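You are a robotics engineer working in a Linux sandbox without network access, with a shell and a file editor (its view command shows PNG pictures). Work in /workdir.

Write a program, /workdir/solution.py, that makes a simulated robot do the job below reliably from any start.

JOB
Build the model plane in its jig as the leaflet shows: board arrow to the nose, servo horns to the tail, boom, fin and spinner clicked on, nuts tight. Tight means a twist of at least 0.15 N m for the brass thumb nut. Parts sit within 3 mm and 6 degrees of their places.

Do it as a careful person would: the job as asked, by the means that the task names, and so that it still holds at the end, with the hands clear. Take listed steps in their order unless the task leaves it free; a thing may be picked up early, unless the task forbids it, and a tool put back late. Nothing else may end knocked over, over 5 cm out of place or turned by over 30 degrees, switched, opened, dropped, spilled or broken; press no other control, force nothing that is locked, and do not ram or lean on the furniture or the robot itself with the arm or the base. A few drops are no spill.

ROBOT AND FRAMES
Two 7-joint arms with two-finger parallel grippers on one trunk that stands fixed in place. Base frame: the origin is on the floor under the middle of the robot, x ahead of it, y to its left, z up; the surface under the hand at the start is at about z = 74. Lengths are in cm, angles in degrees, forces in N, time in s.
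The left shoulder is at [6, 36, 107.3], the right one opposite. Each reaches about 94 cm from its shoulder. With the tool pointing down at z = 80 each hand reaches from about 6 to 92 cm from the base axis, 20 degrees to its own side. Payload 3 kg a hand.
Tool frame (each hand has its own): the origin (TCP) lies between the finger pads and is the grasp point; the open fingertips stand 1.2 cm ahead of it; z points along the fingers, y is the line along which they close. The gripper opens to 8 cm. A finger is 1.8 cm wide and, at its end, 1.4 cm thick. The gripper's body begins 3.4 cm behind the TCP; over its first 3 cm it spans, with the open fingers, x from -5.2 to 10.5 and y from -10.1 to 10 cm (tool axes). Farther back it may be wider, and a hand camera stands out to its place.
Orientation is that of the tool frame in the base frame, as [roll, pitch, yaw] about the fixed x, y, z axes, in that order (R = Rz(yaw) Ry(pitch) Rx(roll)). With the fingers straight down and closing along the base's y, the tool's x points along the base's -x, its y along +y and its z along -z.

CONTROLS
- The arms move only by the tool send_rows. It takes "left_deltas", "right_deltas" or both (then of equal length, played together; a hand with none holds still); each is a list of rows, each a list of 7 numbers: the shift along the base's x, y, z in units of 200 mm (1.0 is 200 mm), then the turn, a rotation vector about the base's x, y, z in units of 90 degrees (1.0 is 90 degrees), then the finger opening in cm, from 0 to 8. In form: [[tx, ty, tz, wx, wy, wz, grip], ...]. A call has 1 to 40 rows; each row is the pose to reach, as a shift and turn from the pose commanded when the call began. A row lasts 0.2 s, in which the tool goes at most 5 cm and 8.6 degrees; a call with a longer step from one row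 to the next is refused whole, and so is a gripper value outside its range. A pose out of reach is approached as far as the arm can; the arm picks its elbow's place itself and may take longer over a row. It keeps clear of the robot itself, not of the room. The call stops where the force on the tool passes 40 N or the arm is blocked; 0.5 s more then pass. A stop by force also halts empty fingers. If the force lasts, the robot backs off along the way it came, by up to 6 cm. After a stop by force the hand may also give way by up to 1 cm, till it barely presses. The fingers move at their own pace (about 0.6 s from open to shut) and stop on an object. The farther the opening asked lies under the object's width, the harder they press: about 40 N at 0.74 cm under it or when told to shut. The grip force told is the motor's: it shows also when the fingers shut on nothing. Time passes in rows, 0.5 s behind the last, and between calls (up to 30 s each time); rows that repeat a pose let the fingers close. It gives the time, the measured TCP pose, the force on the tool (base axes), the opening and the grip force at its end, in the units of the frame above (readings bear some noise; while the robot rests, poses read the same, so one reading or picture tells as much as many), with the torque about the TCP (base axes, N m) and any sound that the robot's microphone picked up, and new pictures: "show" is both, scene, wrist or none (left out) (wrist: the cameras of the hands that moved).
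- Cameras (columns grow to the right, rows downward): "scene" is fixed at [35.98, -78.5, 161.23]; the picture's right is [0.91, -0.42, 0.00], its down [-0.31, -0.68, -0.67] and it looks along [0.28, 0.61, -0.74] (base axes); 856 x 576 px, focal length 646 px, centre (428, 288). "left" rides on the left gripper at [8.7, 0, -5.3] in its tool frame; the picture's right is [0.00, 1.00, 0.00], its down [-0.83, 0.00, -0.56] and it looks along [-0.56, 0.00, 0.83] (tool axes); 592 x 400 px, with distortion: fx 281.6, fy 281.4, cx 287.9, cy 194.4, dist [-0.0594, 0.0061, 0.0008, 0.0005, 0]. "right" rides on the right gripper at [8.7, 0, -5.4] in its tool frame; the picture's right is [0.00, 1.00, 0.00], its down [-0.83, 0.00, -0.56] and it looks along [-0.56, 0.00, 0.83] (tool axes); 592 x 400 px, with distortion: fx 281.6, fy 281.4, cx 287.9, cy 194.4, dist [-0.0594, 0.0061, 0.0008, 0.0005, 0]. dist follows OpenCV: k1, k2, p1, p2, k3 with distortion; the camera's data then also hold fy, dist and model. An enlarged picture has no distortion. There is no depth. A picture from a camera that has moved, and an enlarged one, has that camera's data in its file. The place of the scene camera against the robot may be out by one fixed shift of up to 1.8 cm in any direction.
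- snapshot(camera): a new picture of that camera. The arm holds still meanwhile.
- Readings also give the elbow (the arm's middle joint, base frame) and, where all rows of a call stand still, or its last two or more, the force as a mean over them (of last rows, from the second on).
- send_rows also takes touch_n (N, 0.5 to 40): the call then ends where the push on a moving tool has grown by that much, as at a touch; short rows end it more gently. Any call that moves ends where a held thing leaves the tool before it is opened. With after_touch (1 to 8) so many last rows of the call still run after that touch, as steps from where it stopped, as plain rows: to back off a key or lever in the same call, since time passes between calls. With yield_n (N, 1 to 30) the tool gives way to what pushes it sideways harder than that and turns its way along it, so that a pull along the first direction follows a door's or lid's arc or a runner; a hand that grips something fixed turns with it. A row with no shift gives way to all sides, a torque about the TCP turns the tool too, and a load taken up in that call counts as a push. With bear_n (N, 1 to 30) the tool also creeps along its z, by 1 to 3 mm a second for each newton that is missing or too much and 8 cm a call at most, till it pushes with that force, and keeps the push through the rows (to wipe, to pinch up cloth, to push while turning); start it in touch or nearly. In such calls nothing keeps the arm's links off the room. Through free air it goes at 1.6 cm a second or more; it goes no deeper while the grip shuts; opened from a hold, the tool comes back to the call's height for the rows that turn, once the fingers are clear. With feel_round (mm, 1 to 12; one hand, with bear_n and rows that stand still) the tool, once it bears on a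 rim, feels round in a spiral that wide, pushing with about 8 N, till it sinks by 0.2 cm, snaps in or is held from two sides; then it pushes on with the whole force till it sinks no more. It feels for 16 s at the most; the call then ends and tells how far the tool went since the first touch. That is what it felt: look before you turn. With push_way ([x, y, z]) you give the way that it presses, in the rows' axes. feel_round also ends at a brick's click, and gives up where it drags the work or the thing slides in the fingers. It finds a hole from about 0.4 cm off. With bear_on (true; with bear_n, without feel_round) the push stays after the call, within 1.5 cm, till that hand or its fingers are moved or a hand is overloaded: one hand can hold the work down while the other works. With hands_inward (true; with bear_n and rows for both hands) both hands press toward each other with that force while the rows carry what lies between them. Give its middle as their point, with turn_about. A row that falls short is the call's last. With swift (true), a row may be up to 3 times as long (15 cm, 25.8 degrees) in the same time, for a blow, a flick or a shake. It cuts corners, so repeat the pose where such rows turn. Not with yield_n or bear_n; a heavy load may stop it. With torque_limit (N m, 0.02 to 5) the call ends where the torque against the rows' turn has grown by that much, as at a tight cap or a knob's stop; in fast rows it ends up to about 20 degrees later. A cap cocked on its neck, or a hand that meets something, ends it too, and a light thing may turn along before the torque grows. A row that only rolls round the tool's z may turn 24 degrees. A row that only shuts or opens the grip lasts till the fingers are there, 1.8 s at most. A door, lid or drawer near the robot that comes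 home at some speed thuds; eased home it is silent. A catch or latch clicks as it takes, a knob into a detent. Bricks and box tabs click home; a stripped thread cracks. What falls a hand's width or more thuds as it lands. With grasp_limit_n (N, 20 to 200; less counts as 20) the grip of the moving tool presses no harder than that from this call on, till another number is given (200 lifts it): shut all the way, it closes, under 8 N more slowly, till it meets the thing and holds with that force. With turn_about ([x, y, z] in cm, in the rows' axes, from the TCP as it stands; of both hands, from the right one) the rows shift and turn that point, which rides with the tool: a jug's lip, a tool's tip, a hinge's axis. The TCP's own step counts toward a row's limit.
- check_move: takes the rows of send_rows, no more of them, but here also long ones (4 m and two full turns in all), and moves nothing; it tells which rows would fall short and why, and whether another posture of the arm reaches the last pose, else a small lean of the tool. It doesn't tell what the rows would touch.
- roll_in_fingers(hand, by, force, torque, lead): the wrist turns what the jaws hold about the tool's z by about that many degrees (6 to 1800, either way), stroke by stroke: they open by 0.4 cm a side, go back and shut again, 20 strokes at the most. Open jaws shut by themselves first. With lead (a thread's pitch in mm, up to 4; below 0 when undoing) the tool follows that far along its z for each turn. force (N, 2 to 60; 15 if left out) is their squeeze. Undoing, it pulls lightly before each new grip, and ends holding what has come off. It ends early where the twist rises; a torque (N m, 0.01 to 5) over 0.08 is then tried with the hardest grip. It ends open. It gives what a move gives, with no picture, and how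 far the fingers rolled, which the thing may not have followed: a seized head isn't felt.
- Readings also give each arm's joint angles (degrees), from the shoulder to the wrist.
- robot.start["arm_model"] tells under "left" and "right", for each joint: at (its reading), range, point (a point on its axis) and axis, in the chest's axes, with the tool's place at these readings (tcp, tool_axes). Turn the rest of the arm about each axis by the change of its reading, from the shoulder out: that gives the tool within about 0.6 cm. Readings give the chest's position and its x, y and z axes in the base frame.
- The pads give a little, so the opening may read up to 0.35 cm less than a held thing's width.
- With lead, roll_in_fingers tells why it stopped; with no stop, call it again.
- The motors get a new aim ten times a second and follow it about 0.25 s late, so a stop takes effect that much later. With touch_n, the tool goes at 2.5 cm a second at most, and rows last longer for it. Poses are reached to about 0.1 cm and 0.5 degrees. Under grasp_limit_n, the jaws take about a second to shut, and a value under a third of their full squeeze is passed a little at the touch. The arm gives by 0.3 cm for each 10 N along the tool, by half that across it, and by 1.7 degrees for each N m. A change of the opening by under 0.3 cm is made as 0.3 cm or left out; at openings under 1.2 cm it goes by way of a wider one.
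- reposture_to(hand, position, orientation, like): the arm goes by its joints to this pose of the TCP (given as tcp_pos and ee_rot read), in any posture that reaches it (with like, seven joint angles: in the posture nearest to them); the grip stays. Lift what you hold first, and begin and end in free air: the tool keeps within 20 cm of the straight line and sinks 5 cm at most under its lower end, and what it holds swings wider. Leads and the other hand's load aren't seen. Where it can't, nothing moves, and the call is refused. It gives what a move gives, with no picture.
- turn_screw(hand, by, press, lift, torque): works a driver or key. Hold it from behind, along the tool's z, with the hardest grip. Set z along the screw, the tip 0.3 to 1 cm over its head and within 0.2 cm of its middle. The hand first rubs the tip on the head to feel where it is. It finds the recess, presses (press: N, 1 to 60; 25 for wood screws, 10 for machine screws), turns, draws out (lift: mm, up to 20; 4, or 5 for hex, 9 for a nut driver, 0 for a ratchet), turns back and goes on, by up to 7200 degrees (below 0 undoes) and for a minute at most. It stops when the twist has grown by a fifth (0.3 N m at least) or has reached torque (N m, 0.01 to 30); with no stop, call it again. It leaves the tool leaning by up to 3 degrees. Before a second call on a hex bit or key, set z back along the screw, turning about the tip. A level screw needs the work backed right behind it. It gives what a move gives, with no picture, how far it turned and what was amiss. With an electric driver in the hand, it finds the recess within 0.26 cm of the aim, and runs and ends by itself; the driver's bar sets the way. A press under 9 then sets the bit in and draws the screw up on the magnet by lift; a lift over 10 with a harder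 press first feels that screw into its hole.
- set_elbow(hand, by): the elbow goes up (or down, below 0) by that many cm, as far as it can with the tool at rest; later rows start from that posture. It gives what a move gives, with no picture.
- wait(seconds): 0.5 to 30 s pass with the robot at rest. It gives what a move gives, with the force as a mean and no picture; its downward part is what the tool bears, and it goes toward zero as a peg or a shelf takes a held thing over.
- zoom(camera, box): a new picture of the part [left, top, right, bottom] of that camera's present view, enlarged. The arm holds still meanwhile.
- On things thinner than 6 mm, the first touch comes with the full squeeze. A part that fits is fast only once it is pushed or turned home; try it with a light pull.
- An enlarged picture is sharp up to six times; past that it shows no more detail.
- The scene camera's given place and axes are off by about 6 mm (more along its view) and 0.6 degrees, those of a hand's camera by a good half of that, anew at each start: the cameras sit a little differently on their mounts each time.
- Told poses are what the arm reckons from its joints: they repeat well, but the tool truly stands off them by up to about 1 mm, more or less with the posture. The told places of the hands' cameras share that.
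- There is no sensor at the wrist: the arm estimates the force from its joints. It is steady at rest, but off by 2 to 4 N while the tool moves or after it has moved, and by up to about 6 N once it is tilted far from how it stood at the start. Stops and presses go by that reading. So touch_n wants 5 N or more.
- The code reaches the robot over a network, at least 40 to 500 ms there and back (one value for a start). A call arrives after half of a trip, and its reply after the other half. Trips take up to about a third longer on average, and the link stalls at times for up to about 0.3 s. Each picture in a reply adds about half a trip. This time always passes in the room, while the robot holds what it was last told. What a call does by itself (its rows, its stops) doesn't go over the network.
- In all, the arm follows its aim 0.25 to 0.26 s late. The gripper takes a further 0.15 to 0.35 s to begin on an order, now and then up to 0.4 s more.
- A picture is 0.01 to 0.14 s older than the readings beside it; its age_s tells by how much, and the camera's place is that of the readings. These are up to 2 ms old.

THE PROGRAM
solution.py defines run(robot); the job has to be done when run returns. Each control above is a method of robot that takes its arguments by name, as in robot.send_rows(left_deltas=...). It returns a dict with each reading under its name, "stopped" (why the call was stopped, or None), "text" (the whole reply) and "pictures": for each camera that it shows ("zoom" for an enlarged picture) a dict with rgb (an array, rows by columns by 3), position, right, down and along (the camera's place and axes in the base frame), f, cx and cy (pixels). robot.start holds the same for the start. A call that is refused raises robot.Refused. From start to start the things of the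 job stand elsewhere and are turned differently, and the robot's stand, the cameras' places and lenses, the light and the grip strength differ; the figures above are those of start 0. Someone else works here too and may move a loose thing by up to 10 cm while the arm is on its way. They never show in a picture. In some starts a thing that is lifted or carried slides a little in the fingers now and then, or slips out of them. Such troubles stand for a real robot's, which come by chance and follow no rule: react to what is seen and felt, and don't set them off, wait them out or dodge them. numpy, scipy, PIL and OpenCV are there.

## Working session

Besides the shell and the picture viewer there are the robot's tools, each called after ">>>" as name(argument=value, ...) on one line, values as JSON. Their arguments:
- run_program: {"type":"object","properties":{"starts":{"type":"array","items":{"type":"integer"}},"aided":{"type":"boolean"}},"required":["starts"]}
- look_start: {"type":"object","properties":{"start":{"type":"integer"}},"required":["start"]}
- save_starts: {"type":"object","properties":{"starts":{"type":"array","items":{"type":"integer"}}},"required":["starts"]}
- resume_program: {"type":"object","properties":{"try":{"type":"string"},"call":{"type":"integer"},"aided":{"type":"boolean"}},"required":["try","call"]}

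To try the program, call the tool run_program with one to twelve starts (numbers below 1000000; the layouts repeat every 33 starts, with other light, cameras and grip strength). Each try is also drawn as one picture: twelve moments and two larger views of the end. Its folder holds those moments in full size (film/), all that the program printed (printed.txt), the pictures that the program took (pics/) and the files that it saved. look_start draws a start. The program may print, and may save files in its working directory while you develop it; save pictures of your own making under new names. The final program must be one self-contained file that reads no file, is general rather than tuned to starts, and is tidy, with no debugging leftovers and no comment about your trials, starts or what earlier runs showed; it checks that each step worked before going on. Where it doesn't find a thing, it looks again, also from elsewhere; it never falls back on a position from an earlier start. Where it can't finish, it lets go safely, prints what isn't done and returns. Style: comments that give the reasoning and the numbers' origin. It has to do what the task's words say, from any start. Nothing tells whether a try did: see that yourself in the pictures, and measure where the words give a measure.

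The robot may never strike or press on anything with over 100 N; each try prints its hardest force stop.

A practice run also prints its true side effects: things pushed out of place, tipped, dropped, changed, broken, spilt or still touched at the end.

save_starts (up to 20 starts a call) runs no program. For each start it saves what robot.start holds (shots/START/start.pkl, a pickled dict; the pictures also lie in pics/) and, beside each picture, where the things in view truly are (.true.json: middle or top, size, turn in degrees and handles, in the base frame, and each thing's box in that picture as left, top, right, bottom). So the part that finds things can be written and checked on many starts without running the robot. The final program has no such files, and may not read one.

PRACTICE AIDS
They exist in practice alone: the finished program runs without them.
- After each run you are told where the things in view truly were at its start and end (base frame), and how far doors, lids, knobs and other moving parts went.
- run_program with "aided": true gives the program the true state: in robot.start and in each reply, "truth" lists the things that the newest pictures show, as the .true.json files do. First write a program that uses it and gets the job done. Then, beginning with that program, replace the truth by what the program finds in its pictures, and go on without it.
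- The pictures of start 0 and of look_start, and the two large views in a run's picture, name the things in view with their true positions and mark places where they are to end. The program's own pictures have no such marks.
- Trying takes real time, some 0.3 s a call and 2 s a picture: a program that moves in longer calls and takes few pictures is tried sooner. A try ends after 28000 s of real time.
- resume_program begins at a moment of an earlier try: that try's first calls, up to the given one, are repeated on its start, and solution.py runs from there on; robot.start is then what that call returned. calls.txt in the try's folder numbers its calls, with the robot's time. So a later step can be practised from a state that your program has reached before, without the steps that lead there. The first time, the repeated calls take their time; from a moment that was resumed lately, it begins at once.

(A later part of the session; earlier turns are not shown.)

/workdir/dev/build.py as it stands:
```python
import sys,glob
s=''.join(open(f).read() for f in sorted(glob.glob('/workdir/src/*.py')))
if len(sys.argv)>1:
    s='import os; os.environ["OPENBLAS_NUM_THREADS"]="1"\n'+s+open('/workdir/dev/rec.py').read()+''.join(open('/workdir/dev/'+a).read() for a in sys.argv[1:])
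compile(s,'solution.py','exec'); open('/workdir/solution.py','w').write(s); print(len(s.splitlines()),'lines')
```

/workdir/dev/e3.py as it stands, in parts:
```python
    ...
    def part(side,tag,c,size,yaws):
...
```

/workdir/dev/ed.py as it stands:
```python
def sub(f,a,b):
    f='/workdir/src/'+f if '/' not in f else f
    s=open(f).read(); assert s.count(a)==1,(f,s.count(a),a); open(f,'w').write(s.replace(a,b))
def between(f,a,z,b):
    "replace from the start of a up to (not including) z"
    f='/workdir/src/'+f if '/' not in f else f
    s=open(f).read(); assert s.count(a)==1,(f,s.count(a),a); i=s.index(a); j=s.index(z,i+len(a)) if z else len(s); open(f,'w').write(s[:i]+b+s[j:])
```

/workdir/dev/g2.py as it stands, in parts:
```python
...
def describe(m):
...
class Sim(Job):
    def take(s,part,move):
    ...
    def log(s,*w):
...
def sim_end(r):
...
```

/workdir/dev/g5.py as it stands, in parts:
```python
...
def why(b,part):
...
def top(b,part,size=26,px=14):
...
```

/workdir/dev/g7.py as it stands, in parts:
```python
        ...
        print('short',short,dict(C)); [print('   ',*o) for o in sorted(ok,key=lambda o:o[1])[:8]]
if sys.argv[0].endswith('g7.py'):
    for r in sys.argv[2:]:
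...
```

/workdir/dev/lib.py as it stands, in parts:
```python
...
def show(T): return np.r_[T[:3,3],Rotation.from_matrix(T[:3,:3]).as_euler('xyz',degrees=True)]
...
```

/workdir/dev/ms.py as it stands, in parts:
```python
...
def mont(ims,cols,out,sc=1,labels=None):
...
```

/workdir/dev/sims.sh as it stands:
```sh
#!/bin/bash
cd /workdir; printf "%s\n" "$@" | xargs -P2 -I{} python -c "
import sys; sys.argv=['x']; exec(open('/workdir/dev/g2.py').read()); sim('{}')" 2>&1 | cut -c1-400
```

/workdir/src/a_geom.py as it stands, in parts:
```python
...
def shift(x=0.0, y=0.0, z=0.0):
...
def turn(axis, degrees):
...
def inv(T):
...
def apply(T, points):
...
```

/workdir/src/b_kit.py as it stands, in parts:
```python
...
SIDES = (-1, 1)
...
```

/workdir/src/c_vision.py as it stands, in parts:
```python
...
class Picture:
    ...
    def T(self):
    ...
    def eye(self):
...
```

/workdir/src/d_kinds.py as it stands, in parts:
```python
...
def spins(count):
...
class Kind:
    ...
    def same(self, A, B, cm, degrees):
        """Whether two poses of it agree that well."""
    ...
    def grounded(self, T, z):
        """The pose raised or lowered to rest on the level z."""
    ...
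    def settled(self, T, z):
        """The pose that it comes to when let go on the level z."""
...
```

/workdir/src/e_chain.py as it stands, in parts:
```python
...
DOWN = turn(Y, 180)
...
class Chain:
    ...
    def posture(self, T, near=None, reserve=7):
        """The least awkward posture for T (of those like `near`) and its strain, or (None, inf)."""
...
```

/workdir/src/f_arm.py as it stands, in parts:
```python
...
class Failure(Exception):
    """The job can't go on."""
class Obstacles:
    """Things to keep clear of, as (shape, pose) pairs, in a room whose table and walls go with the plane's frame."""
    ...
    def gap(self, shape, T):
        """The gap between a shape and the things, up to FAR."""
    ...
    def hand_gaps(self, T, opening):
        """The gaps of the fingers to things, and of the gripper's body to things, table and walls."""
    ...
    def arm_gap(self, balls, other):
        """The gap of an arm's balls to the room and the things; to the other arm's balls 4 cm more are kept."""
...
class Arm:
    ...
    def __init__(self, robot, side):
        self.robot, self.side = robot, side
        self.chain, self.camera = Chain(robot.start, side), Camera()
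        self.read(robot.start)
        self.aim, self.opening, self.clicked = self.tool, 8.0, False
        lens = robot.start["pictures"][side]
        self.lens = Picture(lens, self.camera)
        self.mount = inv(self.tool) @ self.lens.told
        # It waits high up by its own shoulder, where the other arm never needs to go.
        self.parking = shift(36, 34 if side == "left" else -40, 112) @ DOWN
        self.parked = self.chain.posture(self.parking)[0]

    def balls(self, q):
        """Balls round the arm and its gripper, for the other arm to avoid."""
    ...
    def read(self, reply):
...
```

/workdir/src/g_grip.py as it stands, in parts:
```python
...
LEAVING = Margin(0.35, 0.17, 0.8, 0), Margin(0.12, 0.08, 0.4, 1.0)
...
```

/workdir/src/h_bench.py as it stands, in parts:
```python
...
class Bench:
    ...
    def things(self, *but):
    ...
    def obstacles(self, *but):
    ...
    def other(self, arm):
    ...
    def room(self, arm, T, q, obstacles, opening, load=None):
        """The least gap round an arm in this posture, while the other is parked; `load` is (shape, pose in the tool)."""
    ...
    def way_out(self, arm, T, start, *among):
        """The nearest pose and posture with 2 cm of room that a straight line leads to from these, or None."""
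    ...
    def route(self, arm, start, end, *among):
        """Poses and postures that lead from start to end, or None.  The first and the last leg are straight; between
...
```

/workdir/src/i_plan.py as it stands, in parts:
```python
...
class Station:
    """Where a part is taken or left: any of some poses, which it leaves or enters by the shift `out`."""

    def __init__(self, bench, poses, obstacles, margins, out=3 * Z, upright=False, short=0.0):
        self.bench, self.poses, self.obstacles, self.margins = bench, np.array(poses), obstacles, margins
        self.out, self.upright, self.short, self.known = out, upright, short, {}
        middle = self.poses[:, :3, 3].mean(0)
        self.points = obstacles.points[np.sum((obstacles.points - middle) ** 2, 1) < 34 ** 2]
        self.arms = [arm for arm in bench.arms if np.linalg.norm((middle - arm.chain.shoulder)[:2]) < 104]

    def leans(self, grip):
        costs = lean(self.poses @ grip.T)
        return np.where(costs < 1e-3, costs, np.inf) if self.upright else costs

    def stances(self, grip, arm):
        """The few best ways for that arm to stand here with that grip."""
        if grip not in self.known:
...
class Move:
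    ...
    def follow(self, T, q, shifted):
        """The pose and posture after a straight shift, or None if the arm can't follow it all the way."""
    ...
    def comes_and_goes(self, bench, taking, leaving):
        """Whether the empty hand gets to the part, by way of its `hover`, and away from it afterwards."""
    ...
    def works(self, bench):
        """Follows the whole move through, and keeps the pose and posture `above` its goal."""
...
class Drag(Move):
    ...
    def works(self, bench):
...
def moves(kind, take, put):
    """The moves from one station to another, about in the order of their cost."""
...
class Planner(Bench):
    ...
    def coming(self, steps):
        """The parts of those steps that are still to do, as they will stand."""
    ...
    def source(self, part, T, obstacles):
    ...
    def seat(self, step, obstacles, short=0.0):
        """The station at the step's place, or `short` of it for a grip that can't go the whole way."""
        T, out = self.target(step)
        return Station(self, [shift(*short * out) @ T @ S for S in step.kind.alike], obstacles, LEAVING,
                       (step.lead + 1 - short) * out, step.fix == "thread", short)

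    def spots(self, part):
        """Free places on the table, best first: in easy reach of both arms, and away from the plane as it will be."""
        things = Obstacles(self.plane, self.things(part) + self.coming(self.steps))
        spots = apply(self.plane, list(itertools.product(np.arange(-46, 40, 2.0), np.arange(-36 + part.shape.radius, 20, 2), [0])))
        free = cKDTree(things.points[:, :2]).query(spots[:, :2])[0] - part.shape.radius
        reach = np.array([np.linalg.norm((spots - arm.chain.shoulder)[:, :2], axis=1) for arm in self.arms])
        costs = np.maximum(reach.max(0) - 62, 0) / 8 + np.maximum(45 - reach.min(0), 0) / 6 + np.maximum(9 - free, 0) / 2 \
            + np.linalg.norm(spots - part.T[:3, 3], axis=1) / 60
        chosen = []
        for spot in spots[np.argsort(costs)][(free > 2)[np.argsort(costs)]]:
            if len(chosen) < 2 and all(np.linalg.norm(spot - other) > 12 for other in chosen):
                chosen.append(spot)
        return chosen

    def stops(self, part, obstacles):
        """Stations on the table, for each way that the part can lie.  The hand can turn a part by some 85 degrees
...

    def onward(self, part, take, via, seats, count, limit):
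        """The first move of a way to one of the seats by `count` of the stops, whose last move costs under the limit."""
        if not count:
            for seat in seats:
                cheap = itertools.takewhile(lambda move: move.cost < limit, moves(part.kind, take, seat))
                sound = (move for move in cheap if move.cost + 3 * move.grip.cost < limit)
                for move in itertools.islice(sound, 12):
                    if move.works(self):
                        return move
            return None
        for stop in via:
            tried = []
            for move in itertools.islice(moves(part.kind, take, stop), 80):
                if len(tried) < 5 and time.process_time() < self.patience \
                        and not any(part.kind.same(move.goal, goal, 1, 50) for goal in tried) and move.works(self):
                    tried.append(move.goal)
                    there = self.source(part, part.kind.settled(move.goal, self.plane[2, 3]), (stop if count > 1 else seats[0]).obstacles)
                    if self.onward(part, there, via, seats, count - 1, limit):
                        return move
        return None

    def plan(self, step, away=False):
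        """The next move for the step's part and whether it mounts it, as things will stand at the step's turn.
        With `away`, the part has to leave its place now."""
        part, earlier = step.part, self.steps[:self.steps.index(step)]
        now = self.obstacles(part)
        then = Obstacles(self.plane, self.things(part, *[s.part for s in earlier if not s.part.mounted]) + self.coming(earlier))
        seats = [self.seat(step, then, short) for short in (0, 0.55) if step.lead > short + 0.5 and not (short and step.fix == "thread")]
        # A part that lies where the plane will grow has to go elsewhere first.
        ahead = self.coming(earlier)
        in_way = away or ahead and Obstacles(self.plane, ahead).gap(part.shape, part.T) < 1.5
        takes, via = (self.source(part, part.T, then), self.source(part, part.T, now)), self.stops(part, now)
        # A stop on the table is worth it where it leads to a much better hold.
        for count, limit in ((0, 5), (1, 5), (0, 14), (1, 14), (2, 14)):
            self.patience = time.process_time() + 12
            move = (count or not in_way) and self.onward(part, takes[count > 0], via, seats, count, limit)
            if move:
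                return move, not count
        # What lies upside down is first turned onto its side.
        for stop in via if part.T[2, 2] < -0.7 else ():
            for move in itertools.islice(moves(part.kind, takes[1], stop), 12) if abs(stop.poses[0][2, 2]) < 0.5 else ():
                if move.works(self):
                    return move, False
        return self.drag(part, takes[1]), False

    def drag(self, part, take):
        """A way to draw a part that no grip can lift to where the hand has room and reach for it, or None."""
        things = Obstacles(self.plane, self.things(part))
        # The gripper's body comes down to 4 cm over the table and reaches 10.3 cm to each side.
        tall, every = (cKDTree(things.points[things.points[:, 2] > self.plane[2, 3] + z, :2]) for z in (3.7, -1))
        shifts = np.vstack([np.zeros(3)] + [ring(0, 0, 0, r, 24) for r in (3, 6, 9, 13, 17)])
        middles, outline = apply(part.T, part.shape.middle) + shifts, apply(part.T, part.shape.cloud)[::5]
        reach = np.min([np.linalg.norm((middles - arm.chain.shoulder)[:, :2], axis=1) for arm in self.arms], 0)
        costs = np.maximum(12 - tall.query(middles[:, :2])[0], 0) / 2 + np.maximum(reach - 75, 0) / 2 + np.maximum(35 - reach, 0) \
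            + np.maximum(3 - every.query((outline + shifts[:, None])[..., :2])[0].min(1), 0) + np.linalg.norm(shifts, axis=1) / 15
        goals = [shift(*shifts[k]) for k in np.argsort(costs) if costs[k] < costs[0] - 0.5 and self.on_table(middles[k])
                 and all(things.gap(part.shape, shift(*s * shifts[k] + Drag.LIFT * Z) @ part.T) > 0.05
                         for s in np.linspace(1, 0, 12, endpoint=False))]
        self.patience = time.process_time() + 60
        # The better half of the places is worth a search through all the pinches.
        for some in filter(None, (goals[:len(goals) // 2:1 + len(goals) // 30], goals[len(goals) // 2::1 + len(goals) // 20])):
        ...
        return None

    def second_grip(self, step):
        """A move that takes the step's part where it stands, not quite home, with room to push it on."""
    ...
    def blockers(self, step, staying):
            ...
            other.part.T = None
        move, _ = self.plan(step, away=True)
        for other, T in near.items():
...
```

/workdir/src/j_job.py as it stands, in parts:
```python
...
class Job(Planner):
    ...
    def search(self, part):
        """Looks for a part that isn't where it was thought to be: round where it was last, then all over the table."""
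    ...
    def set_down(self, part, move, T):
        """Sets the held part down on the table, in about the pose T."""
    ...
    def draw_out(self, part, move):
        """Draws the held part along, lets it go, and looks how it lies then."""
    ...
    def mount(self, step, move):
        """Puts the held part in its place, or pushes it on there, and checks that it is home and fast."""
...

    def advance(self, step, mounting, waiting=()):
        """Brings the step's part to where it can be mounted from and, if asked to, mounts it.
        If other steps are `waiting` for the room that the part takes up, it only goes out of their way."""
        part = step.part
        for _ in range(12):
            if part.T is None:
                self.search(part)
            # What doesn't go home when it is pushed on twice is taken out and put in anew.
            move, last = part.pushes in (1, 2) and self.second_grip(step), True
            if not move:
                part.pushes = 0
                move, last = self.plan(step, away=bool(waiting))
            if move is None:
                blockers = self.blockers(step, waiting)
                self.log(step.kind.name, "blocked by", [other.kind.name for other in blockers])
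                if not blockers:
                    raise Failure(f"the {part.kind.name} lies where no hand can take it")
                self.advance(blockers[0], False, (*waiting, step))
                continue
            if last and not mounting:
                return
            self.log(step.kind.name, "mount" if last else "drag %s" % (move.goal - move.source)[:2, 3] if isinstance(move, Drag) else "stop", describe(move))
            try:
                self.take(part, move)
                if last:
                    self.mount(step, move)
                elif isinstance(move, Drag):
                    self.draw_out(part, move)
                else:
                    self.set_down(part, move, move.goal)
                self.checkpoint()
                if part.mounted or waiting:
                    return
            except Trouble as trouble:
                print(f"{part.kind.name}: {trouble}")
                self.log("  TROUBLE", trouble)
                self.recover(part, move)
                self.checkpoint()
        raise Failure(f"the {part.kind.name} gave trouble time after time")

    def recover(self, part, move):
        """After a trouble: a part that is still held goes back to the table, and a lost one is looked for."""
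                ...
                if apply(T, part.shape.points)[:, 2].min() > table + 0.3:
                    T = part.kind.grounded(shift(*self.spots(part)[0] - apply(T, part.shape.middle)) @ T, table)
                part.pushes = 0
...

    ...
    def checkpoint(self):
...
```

```bash
cd /workdir && cat > dev/g8.py <<'EOF'
exec(open('/workdir/dev/g7.py').read().replace("if sys.argv[0].endswith('g7.py')","if 0"))
r=sys.argv[1]; b=sim_end(r); step=next(s for s in b.steps if s.kind.name==sys.argv[2]); part=step.part
print('loose',[(p.kind.name,apply(inv(b.plane),p.T[:3,3])[:2]) for p in b.parts if not p.mounted])
earlier=b.steps[:b.steps.index(step)]; now=b.obstacles(part)
then=Obstacles(b.plane,b.things(part,*[s.part for s in earlier if not s.part.mounted])+b.coming(earlier))
seats=[b.seat(step,then,s) for s in (0,.55)]; via=b.stops(part,now); take=b.source(part,part.T,now)
print('spots',[apply(inv(b.plane),s) for s in b.spots(part)])
for stop in via:
    t=time.time(); ms=list(itertools.islice(moves(part.kind,take,stop),80)); print(len(stop.poses),'moves',len(ms),time.time()-t)
    tried=[]
    for m in ms:
        if any(part.kind.same(m.goal,g,1,50) for g in tried): continue
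        t=time.time(); w=m.works(b)
        print('  ',describe(m),show(inv(b.plane)@m.goal),w,'%.1f'%(time.time()-t))
        if w:
            tried.append(m.goal); there=b.source(part,part.kind.settled(m.goal,b.plane[2,3]),then)
            for seat in seats:
                t=time.time(); m2=list(itertools.islice(moves(part.kind,there,seat),12)); print('       ',[(describe(x),x.works(b)) for x in m2[:3]],'%.1f'%(time.time()-t))
EOF
python dev/g8.py 031_start77 propeller 2>&1 | cut -c1-260 | head -50
```

```text
loose [('red-tipped wing', array([35.  , 15.12])), ('green-tipped wing', array([32.49, -9.84])), ('tailplane', array([-55.34, -12.19])), ('fin', array([-18.95, -14.75])), ('boom', array([-20.31,   8.03])), ('bridge', array([-42.9 ,  19.99])), ('propeller', arr
spots [array([ 16.  , -28.42,   0.  ]), array([ 14.  , -16.42,   0.  ])]
18 moves 80 0.7968649864196777
   l c0.4 w1.5+1.2/0.7 -0>-0 h[0.  0.  1.4] [  16.    -28.42    0.      0.     -0.   -169.94] False 0.3
   l c0.4 w1.5+1.2/0.7 -0>-0 h[0.  0.  1.4] [ 16.   -28.42   0.     0.     0.   170.06] False 0.3
   l c0.4 w1.5+1.2/0.7 -0>-0 h[0.  0.  1.4] [  16.    -28.42    0.      0.     -0.   -149.94] False 0.3
   l c0.4 w1.5+1.2/0.7 -0>-0 h[0.  0.  1.4] [ 16.   -28.42   0.     0.     0.   150.06] False 0.3
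   l c0.4 w1.5+1.2/0.7 -0>-0 h[0.  0.  1.4] [  16.    -28.42    0.      0.     -0.   -129.94] False 0.3
   l c0.4 w1.5+1.2/0.7 -0>-0 h[-0.   0.   1.4] [ 16.   -28.42   0.    -0.     0.    10.06] False 0.3
   l c0.4 w1.5+1.2/0.7 -0>-0 h[-0.   0.   1.4] [ 16.   -28.42   0.    -0.    -0.    -9.94] False 0.3
   l c0.4 w1.5+1.2/0.7 -0>-0 h[-0.   0.   1.4] [ 16.   -28.42   0.    -0.     0.    30.06] False 0.3
   l c0.4 w1.5+1.2/0.7 -0>-0 h[-0.   0.   1.4] [ 16.   -28.42   0.    -0.    -0.   -29.94] False 0.2
   l c0.4 w1.5+1.2/0.7 -0>-0 h[-0.   0.   1.4] [ 16.   -28.42   0.    -0.     0.    50.06] False 0.2
   l c0.6 w1.5+1.2/0.7 +0>-0 h[0.  0.  1.4] [  16.    -28.42    0.      0.     -0.   -169.94] False 0.3
   l c0.6 w1.5+1.2/0.7 +0>-0 h[-0.   0.   1.4] [ 16.   -28.42   0.    -0.     0.    10.06] False 0.3
   l c0.6 w1.5+1.2/0.7 +0>-0 h[0.  0.  1.4] [ 16.   -28.42   0.     0.     0.   170.06] False 0.3
   l c0.6 w1.5+1.2/0.7 +0>-0 h[-0.   0.   1.4] [ 16.   -28.42   0.    -0.    -0.    -9.94] False 0.3
   l c0.6 w1.5+1.2/0.7 +0>-0 h[0.  0.  1.4] [  16.    -28.42    0.      0.     -0.   -149.94] False 0.3
   l c0.6 w1.5+1.2/0.7 +0>-0 h[-0.   0.   1.4] [ 16.   -28.42   0.    -0.     0.    30.06] False 0.3
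   l c0.6 w1.5+1.2/0.7 +0>-0 h[0.  0.  1.4] [ 16.   -28.42   0.     0.     0.   150.06] False 0.3
   l c0.6 w1.5+1.2/0.7 +0>-0 h[-0.   0.   1.4] [ 16.   -28.42   0.    -0.    -0.   -29.94] False 0.3
   l c0.6 w1.5+1.2/0.7 +0>-0 h[0.  0.  1.4] [  16.    -28.42    0.      0.     -0.   -129.94] False 0.3
   l c0.6 w1.5+1.2/0.7 +0>-0 h[-0.   0.   1.4] [ 16.   -28.42   0.    -0.     0.    50.06] False 0.3
   l c0.7 w1.5+1.2/0.7 +10>+10 h[-0.18  0.    1.53] [ 16.   -28.42   0.    -0.     0.    30.06] False 0.4
   l c0.7 w1.5+1.2/0.7 +10>+10 h[0.18 0.   1.53] [  16.    -28.42    0.      0.     -0.   -149.94] False 0.4
   l c0.7 w1.5+1.2/0.7 +10>+10 h[-0.18  0.    1.53] [  16.    -28.42    0.      0.     -0.   -129.94] False 0.2
   l c0.7 w1.5+1.2/0.7 +10>+10 h[0.18 0.   1.53] [ 16.   -28.42   0.    -0.     0.    50.06] False 0.2
   l c0.7 w1.5+1.2/0.7 +10>+10 h[-0.18  0.    1.53] [ 16.   -28.42   0.    -0.    -0.   -69.94] False 0.4
   l c0.7 w1.5+1.2/0.7 +10>+10 h[0.18 0.   1.53] [ 16.   -28.42   0.     0.     0.   110.06] False 0.4
   l c0.7 w1.5+1.2/0.7 +10>+10 h[-0.18  0.    1.53] [ 16.   -28.42   0.    -0.     0.    50.06] False 0.4
   l c0.7 w1.5+1.2/0.7 +10>+10 h[0.18 0.   1.53] [  16.    -28.42    0.      0.     -0.   -129.94] False 0.4
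   l c0.7 w1.5+1.2/0.7 +10>+10 h[-0.18  0.    1.53] [ 16.   -28.42   0.     0.     0.   130.06] False 0.2
   l c0.7 w1.5+1.2/0.7 +10>+10 h[0.18 0.   1.53] [ 16.   -28.42   0.    -0.    -0.   -49.94] False 0.2
   l c0.9 w1.5+1.2/0.7 -10>-10 h[-0.19  0.    1.58] [ 16.   -28.42   0.    -0.     0.    30.06] False 0.4
   l c0.9 w1.5+1.2/0.7 -10>-10 h[0.19 0.   1.58] [  16.    -28.42    0.      0.     -0.   -149.94] False 0.4
   l c0.9 w1.5+1.2/0.7 -10>-10 h[0.19 0.   1.58] [  16.    -28.42    0.      0.     -0.   -169.94] False 0.4
   l c0.9 w1.5+1.2/0.7 -10>-10 h[-0.19  0.    1.58] [ 16.   -28.42   0.    -0.     0.    10.06] False 0.4
   l c0.9 w1.5+1.2/0.7 -10>-10 h[0.19 0.   1.58] [ 16.   -28.42   0.    -0.     0.    50.06] False 0.2
   l c0.9 w1.5+1.2/0.7 -10>-10 h[-0.19  0.    1.58] [  16.    -28.42    0.      0.     -0.   -129.94] False 0.2
   l c0.9 w1.5+1.2/0.7 -10>-10 h[0.19 0.   1.58] [ 16.   -28.42   0.     0.     0.   110.06] False 0.4
   l c0.9 w1.5+1.2/0.7 -10>-10 h[-0.19  0.    1.58] [ 16.   -28.42   0.    -0.    -0.   -69.94] False 0.4
   l c0.9 w1.5+1.2/0.7 -10>-10 h[-0.19  0.    1.58] [ 16.   -28.42   0.    -0.     0.    50.06] False 0.4
   l c0.9 w1.5+1.2/0.7 -10>-10 h[0.19 0.   1.58] [  16.    -28.42    0.      0.     -0.   -129.94] False 0.4
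   l c0.9 w1.5+1.2/0.7 +10>+10 h[0.19 0.   1.58] [  16.    -28.42    0.      0.     -0.   -149.94] False 0.4
   l c0.9 w1.5+1.2/0.7 +10>+10 h[-0.19  0.    1.58] [ 16.   -28.42   0.    -0.     0.    30.06] False 0.4
   l c0.9 w1.5+1.2/0.7 +10>+10 h[0.19 0.   1.58] [ 16.   -28.42   0.    -0.     0.    50.06] False 0.2
   l c0.9 w1.5+1.2/0.7 +10>+10 h[-0.19  0.    1.58] [  16.    -28.42    0.      0.     -0.   -129.94] False 0.2
   l c0.9 w1.5+1.2/0.7 +10>+10 h[0.19 0.   1.58] [ 16.   -28.42   0.     0.     0.   110.06] False 0.4
   l c0.9 w1.5+1.2/0.7 +10>+10 h[-0.19  0.    1.58] [ 16.   -28.42   0.    -0.    -0.   -69.94] False 0.4
   l c0.9 w1.5+1.2/0.7 +10>+10 h[0.19 0.   1.58] [  16.    -28.42    0.      0.     -0.   -129.94] False 0.4
```

```bash
cd /workdir && cat > dev/g9.py <<'EOF'
exec(open('/workdir/dev/g8.py').read().split("for stop in via")[0])
m=next(moves(part.kind,take,via[0])); arm=m.arm
taking, leaving = ((T, arm.chain.posture(T)[0]) for T in (m.source @ m.hold, m.goal @ m.hold))
above=m.follow(*leaving,m.put.out); print('above',above is not None,'c&g',m.comes_and_goes(b,taking,leaving))
am=(m.take.obstacles,m.grip.width,(m.grip.shape,inv(m.hold)))
print('route',b.route(arm,taking,above,*am) is not None)
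for T,q in (taking,above):
    w=b.way_out(arm,T,q,*am); print(show(inv(b.plane)@T),q,b.room(arm,T,q,*am),w and show(inv(b.plane)@w[0]))
T,q=taking
for d in np.arange(0,20,1.5):
    h=shift(0,0,d)@T; q=arm.chain.posture(h,q,1)[0]; o=b.other(arm); print(d,q,am[0].hand_gaps(h,1.5),am[0].arm_gap(arm.chain.balls(q),o.balls(o.parked)),am[0].gap(part.shape,h@am[2][1]))
mont([top(b,part,40,12)],1,'a',1)
EOF
python dev/g9.py 031_start77 propeller 2>&1 | cut -c1-260 | tail -n +2
```

```text
spots [array([ 16.  , -28.42,   0.  ]), array([ 14.  , -16.42,   0.  ])]
above True c&g False
route False
[ -31.9    14.96    1.4  -179.96    0.02 -171.96] [ 10.07  56.11  -0.    79.95   0.06  43.97 -71.98] 0.0 [ -31.9    14.96    3.5  -179.96    0.02 -171.96]
[  16.    -28.42    4.4  -180.     -0.   -169.94] [ 65.41  43.55   0.    98.83   0.    37.62 -14.59] 1.5952366327612673 [  16.    -38.38    7.72 -180.     -0.   -169.94]
0.0 [ 10.07  56.11  -0.    79.95   0.06  43.97 -71.98] (np.float64(2.5), np.float64(1.1402651309967036)) 5.400602253285925 2.5
1.5 [ 10.07  54.31  -0.    80.81   0.06  44.9  -71.98] (np.float64(2.5), np.float64(2.5)) 6.9006019786932455 2.5
3.0 [ 10.07  52.57  -0.01  81.55   0.06  45.91 -71.98] (np.float64(2.5), np.float64(2.5)) 8.400601703672748 2.5
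4.5 [ 10.07  50.9   -0.01  82.15   0.06  46.98 -71.98] (np.float64(2.5), np.float64(2.5)) 9.900601429531818 2.5
6.0 [ 10.07  49.28  -0.01  82.63   0.06  48.11 -71.98] (np.float64(2.5), np.float64(2.5)) 11.400601157580908 2.5
7.5 [ 10.07  47.74  -0.01  82.99   0.06  49.3  -71.98] (np.float64(2.5), np.float64(2.5)) 12.900600889134665 2.5
9.0 [ 10.07  46.25  -0.01  83.22   0.06  50.55 -71.98] (np.float64(2.5), np.float64(2.5)) 13.000686715209472 2.5
10.5 [ 10.07  44.84  -0.01  83.33   0.06  51.86 -71.98] (np.float64(2.5), np.float64(2.5)) 12.93095231963462 2.5
12.0 [ 10.07  43.49  -0.01  83.33   0.06  53.22 -71.98] (np.float64(2.5), np.float64(2.5)) 12.861729367039437 2.5
13.5 [ 10.07  42.2   -0.01  83.2    0.06  54.63 -71.98] (np.float64(2.5), np.float64(2.5)) 12.793538253515713 2.5
15.0 [ 10.08  40.99  -0.02  82.95   0.06  56.09 -71.98] (np.float64(2.5), np.float64(2.5)) 12.72689500011711 2.5
16.5 [ 10.08  39.85  -0.02  82.58   0.06  57.6  -71.98] (np.float64(2.5), np.float64(2.5)) 12.662312235541716 2.5
18.0 [ 10.08  38.78  -0.02  82.08   0.06  59.16 -71.97] (np.float64(2.5), np.float64(2.5)) 12.600300539651641 2.5
19.5 [ 10.08  37.79  -0.02  81.46   0.06  60.77 -71.97] (np.float64(2.5), np.float64(2.5)) 12.541370344497714 2.5
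```

```bash
cd /workdir && cp -r src bak/src_$(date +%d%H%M) && python - <<'EOF'
exec(open('dev/ed.py').read())
sub('f_arm.py','shift(36, 34 if side == "left" else -40, 112) @ DOWN','(shift(33, 35, 112) if side == "left" else shift(30, -50, 112)) @ DOWN')
sub('i_plan.py','''    """Where a part is taken or left: any of some poses, which it leaves or enters by the shift `out`."""

    def __init__(self, bench, poses, obstacles, margins, out=3 * Z, upright=False, short=0.0):
        self.bench, self.poses, self.obstacles, self.margins = bench, np.array(poses), obstacles, margins
        self.out, self.upright, self.short, self.known = out, upright, short, {}
''','''    """Where a part is taken or left: any of some poses, which it leaves or enters by the shift `out`.
    That of a `step` is its seat, or lies `short` of it."""

    def __init__(self, bench, poses, obstacles, margins, out=3 * Z, step=None, short=0.0):
        self.bench, self.poses, self.obstacles, self.margins = bench, np.array(poses), obstacles, margins
        self.out, self.step, self.short, self.known = out, step, short, {}
        self.upright = step is not None and step.fix == "thread"
''')
between('i_plan.py','    def spots(self, part):','    def onward(','''    def surroundings(self, step):
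        """The things round the step's part as they will stand at its turn."""
        earlier = [other for other in self.steps[:self.steps.index(step)] if not other.part.mounted]
        return Obstacles(self.plane, self.things(step.part, *[other.part for other in earlier]) + self.coming(earlier))

    def seats(self, step):
        then = self.surroundings(step)
        return [self.seat(step, then, short) for short in (0, 0.55) if step.lead > short + 0.5 and not (short and step.fix == "thread")]

    def spots(self, part, obstacles):
        """Free places on the table, away from the plane as it will be: two in easy reach of both arms, one of each."""
        things = Obstacles(self.plane, obstacles.things + self.coming(self.steps))
        spots = apply(self.plane, list(itertools.product(np.arange(-52, 46, 2.0), np.arange(-38 + part.shape.radius, 20, 2), [0])))
        free = cKDTree(things.points[:, :2]).query(spots[:, :2])[0] - part.shape.radius
        spots, costs = spots[free > 2], np.maximum(9 - free[free > 2], 0) / 2
        away = np.linalg.norm(spots - part.T[:3, 3], axis=1)
        each = []
        for arm in self.arms:
            reach, apart = (np.linalg.norm((spots - point)[:, :2], axis=1) for point in (arm.chain.shoulder, self.other(arm).parking[:3, 3]))
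            each.append(np.maximum(reach - 62, 0) / 8 + np.maximum(42 - reach, 0) / 6 + np.maximum(32 - apart, 0) / 3)
        chosen = []
        for awkward in (np.max(each, 0), np.max(each, 0), *each):
            chosen += itertools.islice((spot for spot in spots[np.argsort(costs + awkward + away / 60)]
                                        if all(np.linalg.norm(spot - other) > 12 for other in chosen)), 1)
        return chosen

    def stops(self, part, obstacles):
        """Stations on the table, for each way that the part can lie.  The hand can turn a part by some 85 degrees
        between two stops, so the part may also be left on an edge, to rock the last 14 degrees by itself."""
        stations, table = [], self.plane[2, 3]
        for spot in self.spots(part, obstacles):
            for rest in part.kind.rests:
                centred = shift(*-apply(rest, part.shape.middle)[:2]) @ rest
                tilts = [turn(axis, 14 * s) for axis in (X, Y) for s in SIDES]
                for count, rocks in ((18, [np.eye(4)]), (8, tilts))[:1 + (rest[2, :3] @ part.T[2, :3] < 0.7)]:
                    poses = [part.kind.grounded(shift(*spot) @ S @ rock @ centred, table) for S in spins(count) for rock in rocks]
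                    stations.append(Station(self, poses, obstacles, LEAVING[:1]))
        return stations

''')
sub('i_plan.py','(step.lead + 1 - short) * out, step.fix == "thread", short)','(step.lead + 1 - short) * out, step, short)')
between('i_plan.py','    def plan(self, step, away=False):','    def drag(self','''    def ways(self, step, obstacles, tries):
        """The first move toward the step's seat, for the first of these (stops, limit) pairs that has one, or None."""
        part, seats = step.part, self.seats(step)
        take, via = self.source(part, part.T, obstacles), self.stops(part, obstacles)
        for count, limit in tries:
            self.patience = time.process_time() + 2 * limit + 5
            move = self.onward(part, take, via, seats, count, limit)
            if move:
                return move
        return None

    def plan(self, step):
        """The next move for the step's part, as things will stand at the step's turn, or None.
        A stop on the table is worth it where it leads to a much better hold."""
        return self.ways(step, self.surroundings(step), ((0, 5), (1, 5), (0, 14), (1, 14), (2, 14)))

    def clearing(self, step):
        """A move that takes the step's part from its place now, best to where it can be mounted from, or None."""
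        part, now = step.part, self.obstacles(step.part)
        take = self.source(part, part.T, now)
        # What lies upside down is best turned onto its side.
        via = sorted(self.stops(part, now), key=lambda stop: part.T[2, 2] < -0.7 and abs(stop.poses[0][2, 2]) > 0.5)
        anywhere = next((move for stop in via for move in itertools.islice(moves(part.kind, take, stop), 12) if move.works(self)), None)
        return (self.ways(step, now, ((1, 5), (1, 14))) or anywhere) if anywhere else self.drag(part, take)

    def endangered(self, step):
        """Whether the step's part lies where the plane will grow, or where it will be out of the hand's way by then."""
        ahead = self.coming(self.steps[:self.steps.index(step)])
        return Obstacles(self.plane, ahead).gap(step.kind.shape, step.part.T) < 1.5 or not self.plan(step)

''')
sub('i_plan.py','move, _ = self.plan(step, away=True)','move = self.clearing(step)')
between('j_job.py','    def advance(self, step','    def recover(','''    def advance(self, step, mounting, waiting=()):
        """Mounts the step's part or, ahead of its turn, sees to it that it can be mounted then.
        If other steps are `waiting` for the room that the part takes up, it only goes out of their way."""
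        part = step.part
        for _ in range(12):
            if part.T is None:
                self.search(part)
            if not (mounting or waiting or self.endangered(step)):
                return
            # What doesn't go home when it is pushed on twice is taken out and put in anew.
            move = part.pushes in (1, 2) and self.second_grip(step)
            if not move:
                part.pushes = 0
                move = mounting and self.plan(step) or self.clearing(step)
            if not move:
                blockers = self.blockers(step, waiting)
                self.log(step.kind.name, "blocked by", [other.kind.name for other in blockers])
                if not blockers:
                    raise Failure(f"the {part.kind.name} lies where no hand can take it")
                self.advance(blockers[0], False, (*waiting, step))
                continue
            self.log(step.kind.name, "mount" if move.put.step else "drag %s" % (move.goal - move.source)[:2, 3] if isinstance(move, Drag) else "stop", describe(move))
            try:
                self.take(part, move)
                if move.put.step:
                    self.mount(step, move)
                elif isinstance(move, Drag):
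                    self.draw_out(part, move)
                else:
                    self.set_down(part, move, move.goal)
                self.checkpoint()
                if part.mounted or waiting:
                    return
            except Trouble as trouble:
                print(f"{part.kind.name}: {trouble}")
                self.log("  TROUBLE", trouble)
                self.recover(part, move)
                self.checkpoint()
        raise Failure(f"the {part.kind.name} gave trouble time after time")

''')
sub('j_job.py','self.spots(part)[0]','self.spots(part, self.obstacles(part))[0]')
EOF
time dev/sims.sh 031_start77 031_start40 031_start38 030_start34 031_start41 031_start35
```

```text
031_start77 47s 25 moves ok [10s bridge drag [-9.19  9.19] l c6.8 w6.6+1.2/1.2 +30>+30]
031_start40 48s 29 moves ok [9s propeller drag [0. 6.] l c3.7 w1.5+0.6/0.6 -10>-10] [6s boom stop r c5.5 w2.9+1.2/0.7 -20>+70] [3s spinner stop l c5.4 w2.2+0.6/0.7 -36>-33]
031_start38 38s 13 moves FAIL the propeller lies where no hand can take it [8s bridge drag [-13.   0.] l c4.2 w3.5+1.2/1.2 -20>-20] [4s motor drag [-0.78 -2.9 ] r c5.5 w3.2+0.6/0.6 +10>+10] [5s propeller blocked by []]
030_start34 55s 28 moves ok [6s bridge drag [ 6.5  11.26] l c5.6 w3.5+0.6/0.6 -10>-10]
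031_start35 45s 25 moves ok [15s boom stop r c5.4 w2.9+0.6/0.7 +20>+20]
031_start41 202s 33 moves ok [126s thumb nut stop r c1.2 w2.4+1.2/0.7 -30>+46] [5s motor drag [ 2.6 -1.5] r c8.1 w3.4+0.6/0.6 +28>+28] [1s motor drag [  0. -17.] r c3.3 w2.8+0.6/0.6 -10>-10] [13s boom drag [ 3.36 12.56] l c4.7 w5.7+0.6/0.6 +20>+20] [16s boom stop l c1.1 w1.4+1.2/0.7 +0>-0]
real	4m49.091s
user	7m17.331s
sys	0m0.520s
```

```bash
cd /workdir && cut -c1-110 runs/031_start41/sim.txt | sed -n 8,26p; cat > dev/g10.py <<'EOF'
"plan views of the ends of failed sims"
exec(open('/workdir/dev/g7.py').read().replace("if sys.argv[0].endswith('g7.py')","if 0"))
ims=[]
for a in sys.argv[1:]:
    r,name=a.split(':'); k=int(name[-1]) if name[-1].isdigit() else 0; name=name.rstrip('0123')
    b=sim_end(r); part=[s.part for s in b.steps if s.kind.name.startswith(name) and not s.part.mounted][k]; why(b,part); ims.append(top(b,part,34,11))
mont(ims,4,'a',1)
EOF
dev/sims.sh 031_start39 031_start42 031_start43 018_start3
```

```text
 4.7s spacer stop l c0.6 w1.2+1.2/0.7 +10>+10 h[0.15 0.   1.53]
 0.9s spacer mount l c0.2 w1.2+1.2/0.7 -0>-0 h[-0.   0.   1.4]
 0.9s board mount r c1.5 w5.0+1.2/0.2 -0>+0 h[0.  0.  1.4]
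 6.0s bridge stop l c4.4 w2.6+0.6/0.7 -10>-10 h[0.   4.22 1.53]
126.2s thumb nut stop r c1.2 w2.4+1.2/0.7 -30>+46 h[-0.24  0.    1.69]
 5.3s motor drag [ 2.6 -1.5] r c8.1 w3.4+0.6/0.6 +28>+28 h[-0.29  0.36  2.77]
 1.2s motor drag [  0. -17.] r c3.3 w2.8+0.6/0.6 -10>-10 h[-0.08 -0.02  2.58]
12.7s boom drag [ 3.36 12.56] l c4.7 w5.7+0.6/0.6 +20>+20 h[-10.08   0.96   0.07]
15.9s boom stop l c1.1 w1.4+1.2/0.7 +0>-0 h[-4.4  0.4  0.7]
 2.4s boom stop r c3.8 w2.9+1.2/0.7 -30>+60 h[-13.6    0.7    3.14]
 0.9s boom mount l c0.3 w2.0+1.2/0.7 -0>+0 h[0.   0.   1.45]
 0.8s tailplane mount l c0.4 w1.6+1.2/0.7 +0>-0 h[-0.    0.    1.65]
 2.0s fin stop r c1.7 w4.4+0.6/0.7 -6>-6 h[0.  0.5 0.7]
 1.1s fin mount l c2.7 w4.4+1.2/0.7 +46>-50 h[0.   1.17 1.15] short
 0.7s fin mount l c1.3 w1.8+0.7/0.7 +20>+20 h[1.55 0.   1.69]
 0.6s red-tipped wing mount r c0.8 w1.8+1.2/0.7 -0>+0 h[0.  0.  3.2]
 0.8s green-tipped wing mount r c0.8 w1.8+1.2/0.7 -0>+0 h[0.  0.  3.2]
 0.6s bridge mount l c0.5 w2.6+1.2/0.7 -0>-0 h[ 0.   -0.    1.39]
 1.6s thumb nut stop l c1.1 w2.4+1.2/0.7 -30>+46 h[0.61 0.   1.4 ]
031_start42 10s 5 moves FAIL the spacer lies where no hand can take it [5s spacer blocked by []]
031_start39 27s 12 moves FAIL the thumb nut lies where no hand can take it [5s bridge drag [2.12 2.12] l c3.5 w4.3+1.2/1.2 -20>-20] [6s thumb nut blocked by []]
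031_start43 19s 7 moves FAIL the spacer lies where no hand can take it [3s servo drag [1.5 2.6] l c5.5 w4.1+0.6/0.6 +0>+0] [6s spacer blocked by []]
018_start3 10s 5 moves FAIL the spacer lies where no hand can take it [5s spacer blocked by []]
```

```bash
cd /workdir && python dev/g10.py 031_start42:spacer 031_start43:spacer 018_start3:spacer 031_start39:thumb0 031_start39:thumb1 031_start38:propeller 2>&1 | cut -c1-250
```

```text
    spacer at [-3.3  19.63  0.65] yaw -65 r [np.float64(90.6), np.float64(86.4)] {'crowded': 451, 'reach': 10} []
    spacer at [-8.01 -6.37  0.65] yaw 136 r [np.float64(56.3), np.float64(67.4)] {'crowded': 456} []
    spacer at [-6.99  8.55  0.65] yaw 33 r [np.float64(76.8), np.float64(80.1)] {'crowded': 456} []
    thumb nut at [ 16.9  -16.31   0.65] yaw 169 r [np.float64(64.9), np.float64(44.6)] {'crowded': 277, 'ok': 349, 'reach': 7, 'armgap': 2} []
    thumb nut at [ 3.51 11.71  0.65] yaw -64 r [np.float64(77.5), np.float64(75.7)] {'crowded': 456} []
    propeller at [-8.72 12.62  0.5 ] yaw 115 r [np.float64(79.9), np.float64(84.5)] {'crowded': 34, 'reach': 20} []
```

View /workdir/view/a.png

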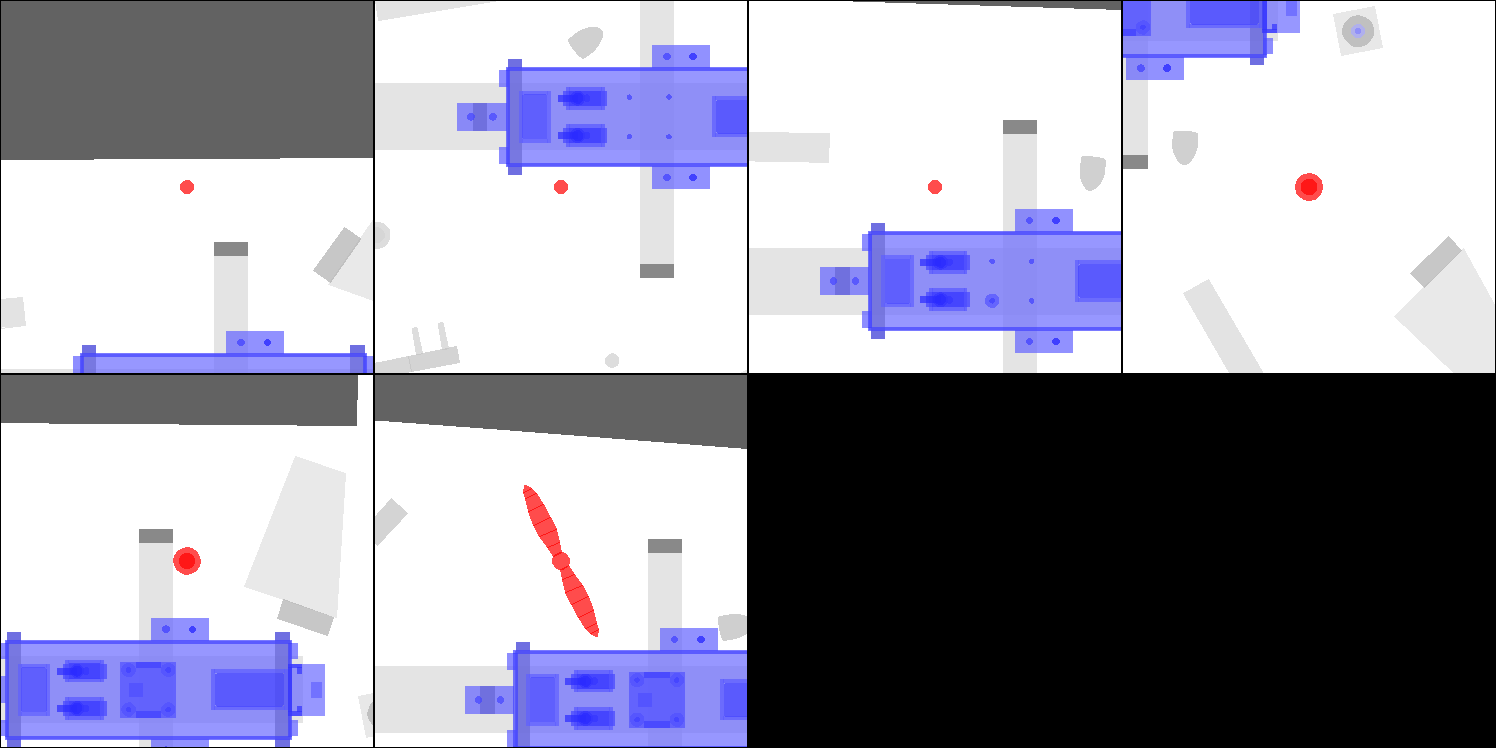

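```bash
cd /workdir && cat dev/s1.py dev/s3.py && python dev/build.py s1.py && python -c "import ast;ast.parse(open('solution.py').read())"
```

```text
@guarded
def run(robot):
    b = Job(robot); harness(b); b.take_stock(); b.checkpoint()
    print("missing", [p.kind.name for p in b.parts if p.T is None])

@guarded
def run(robot):
    b = Job(robot); harness(b); b.take_stock(); b.checkpoint(); b.build(); b.finish(); print("DONE")
2240 lines
```

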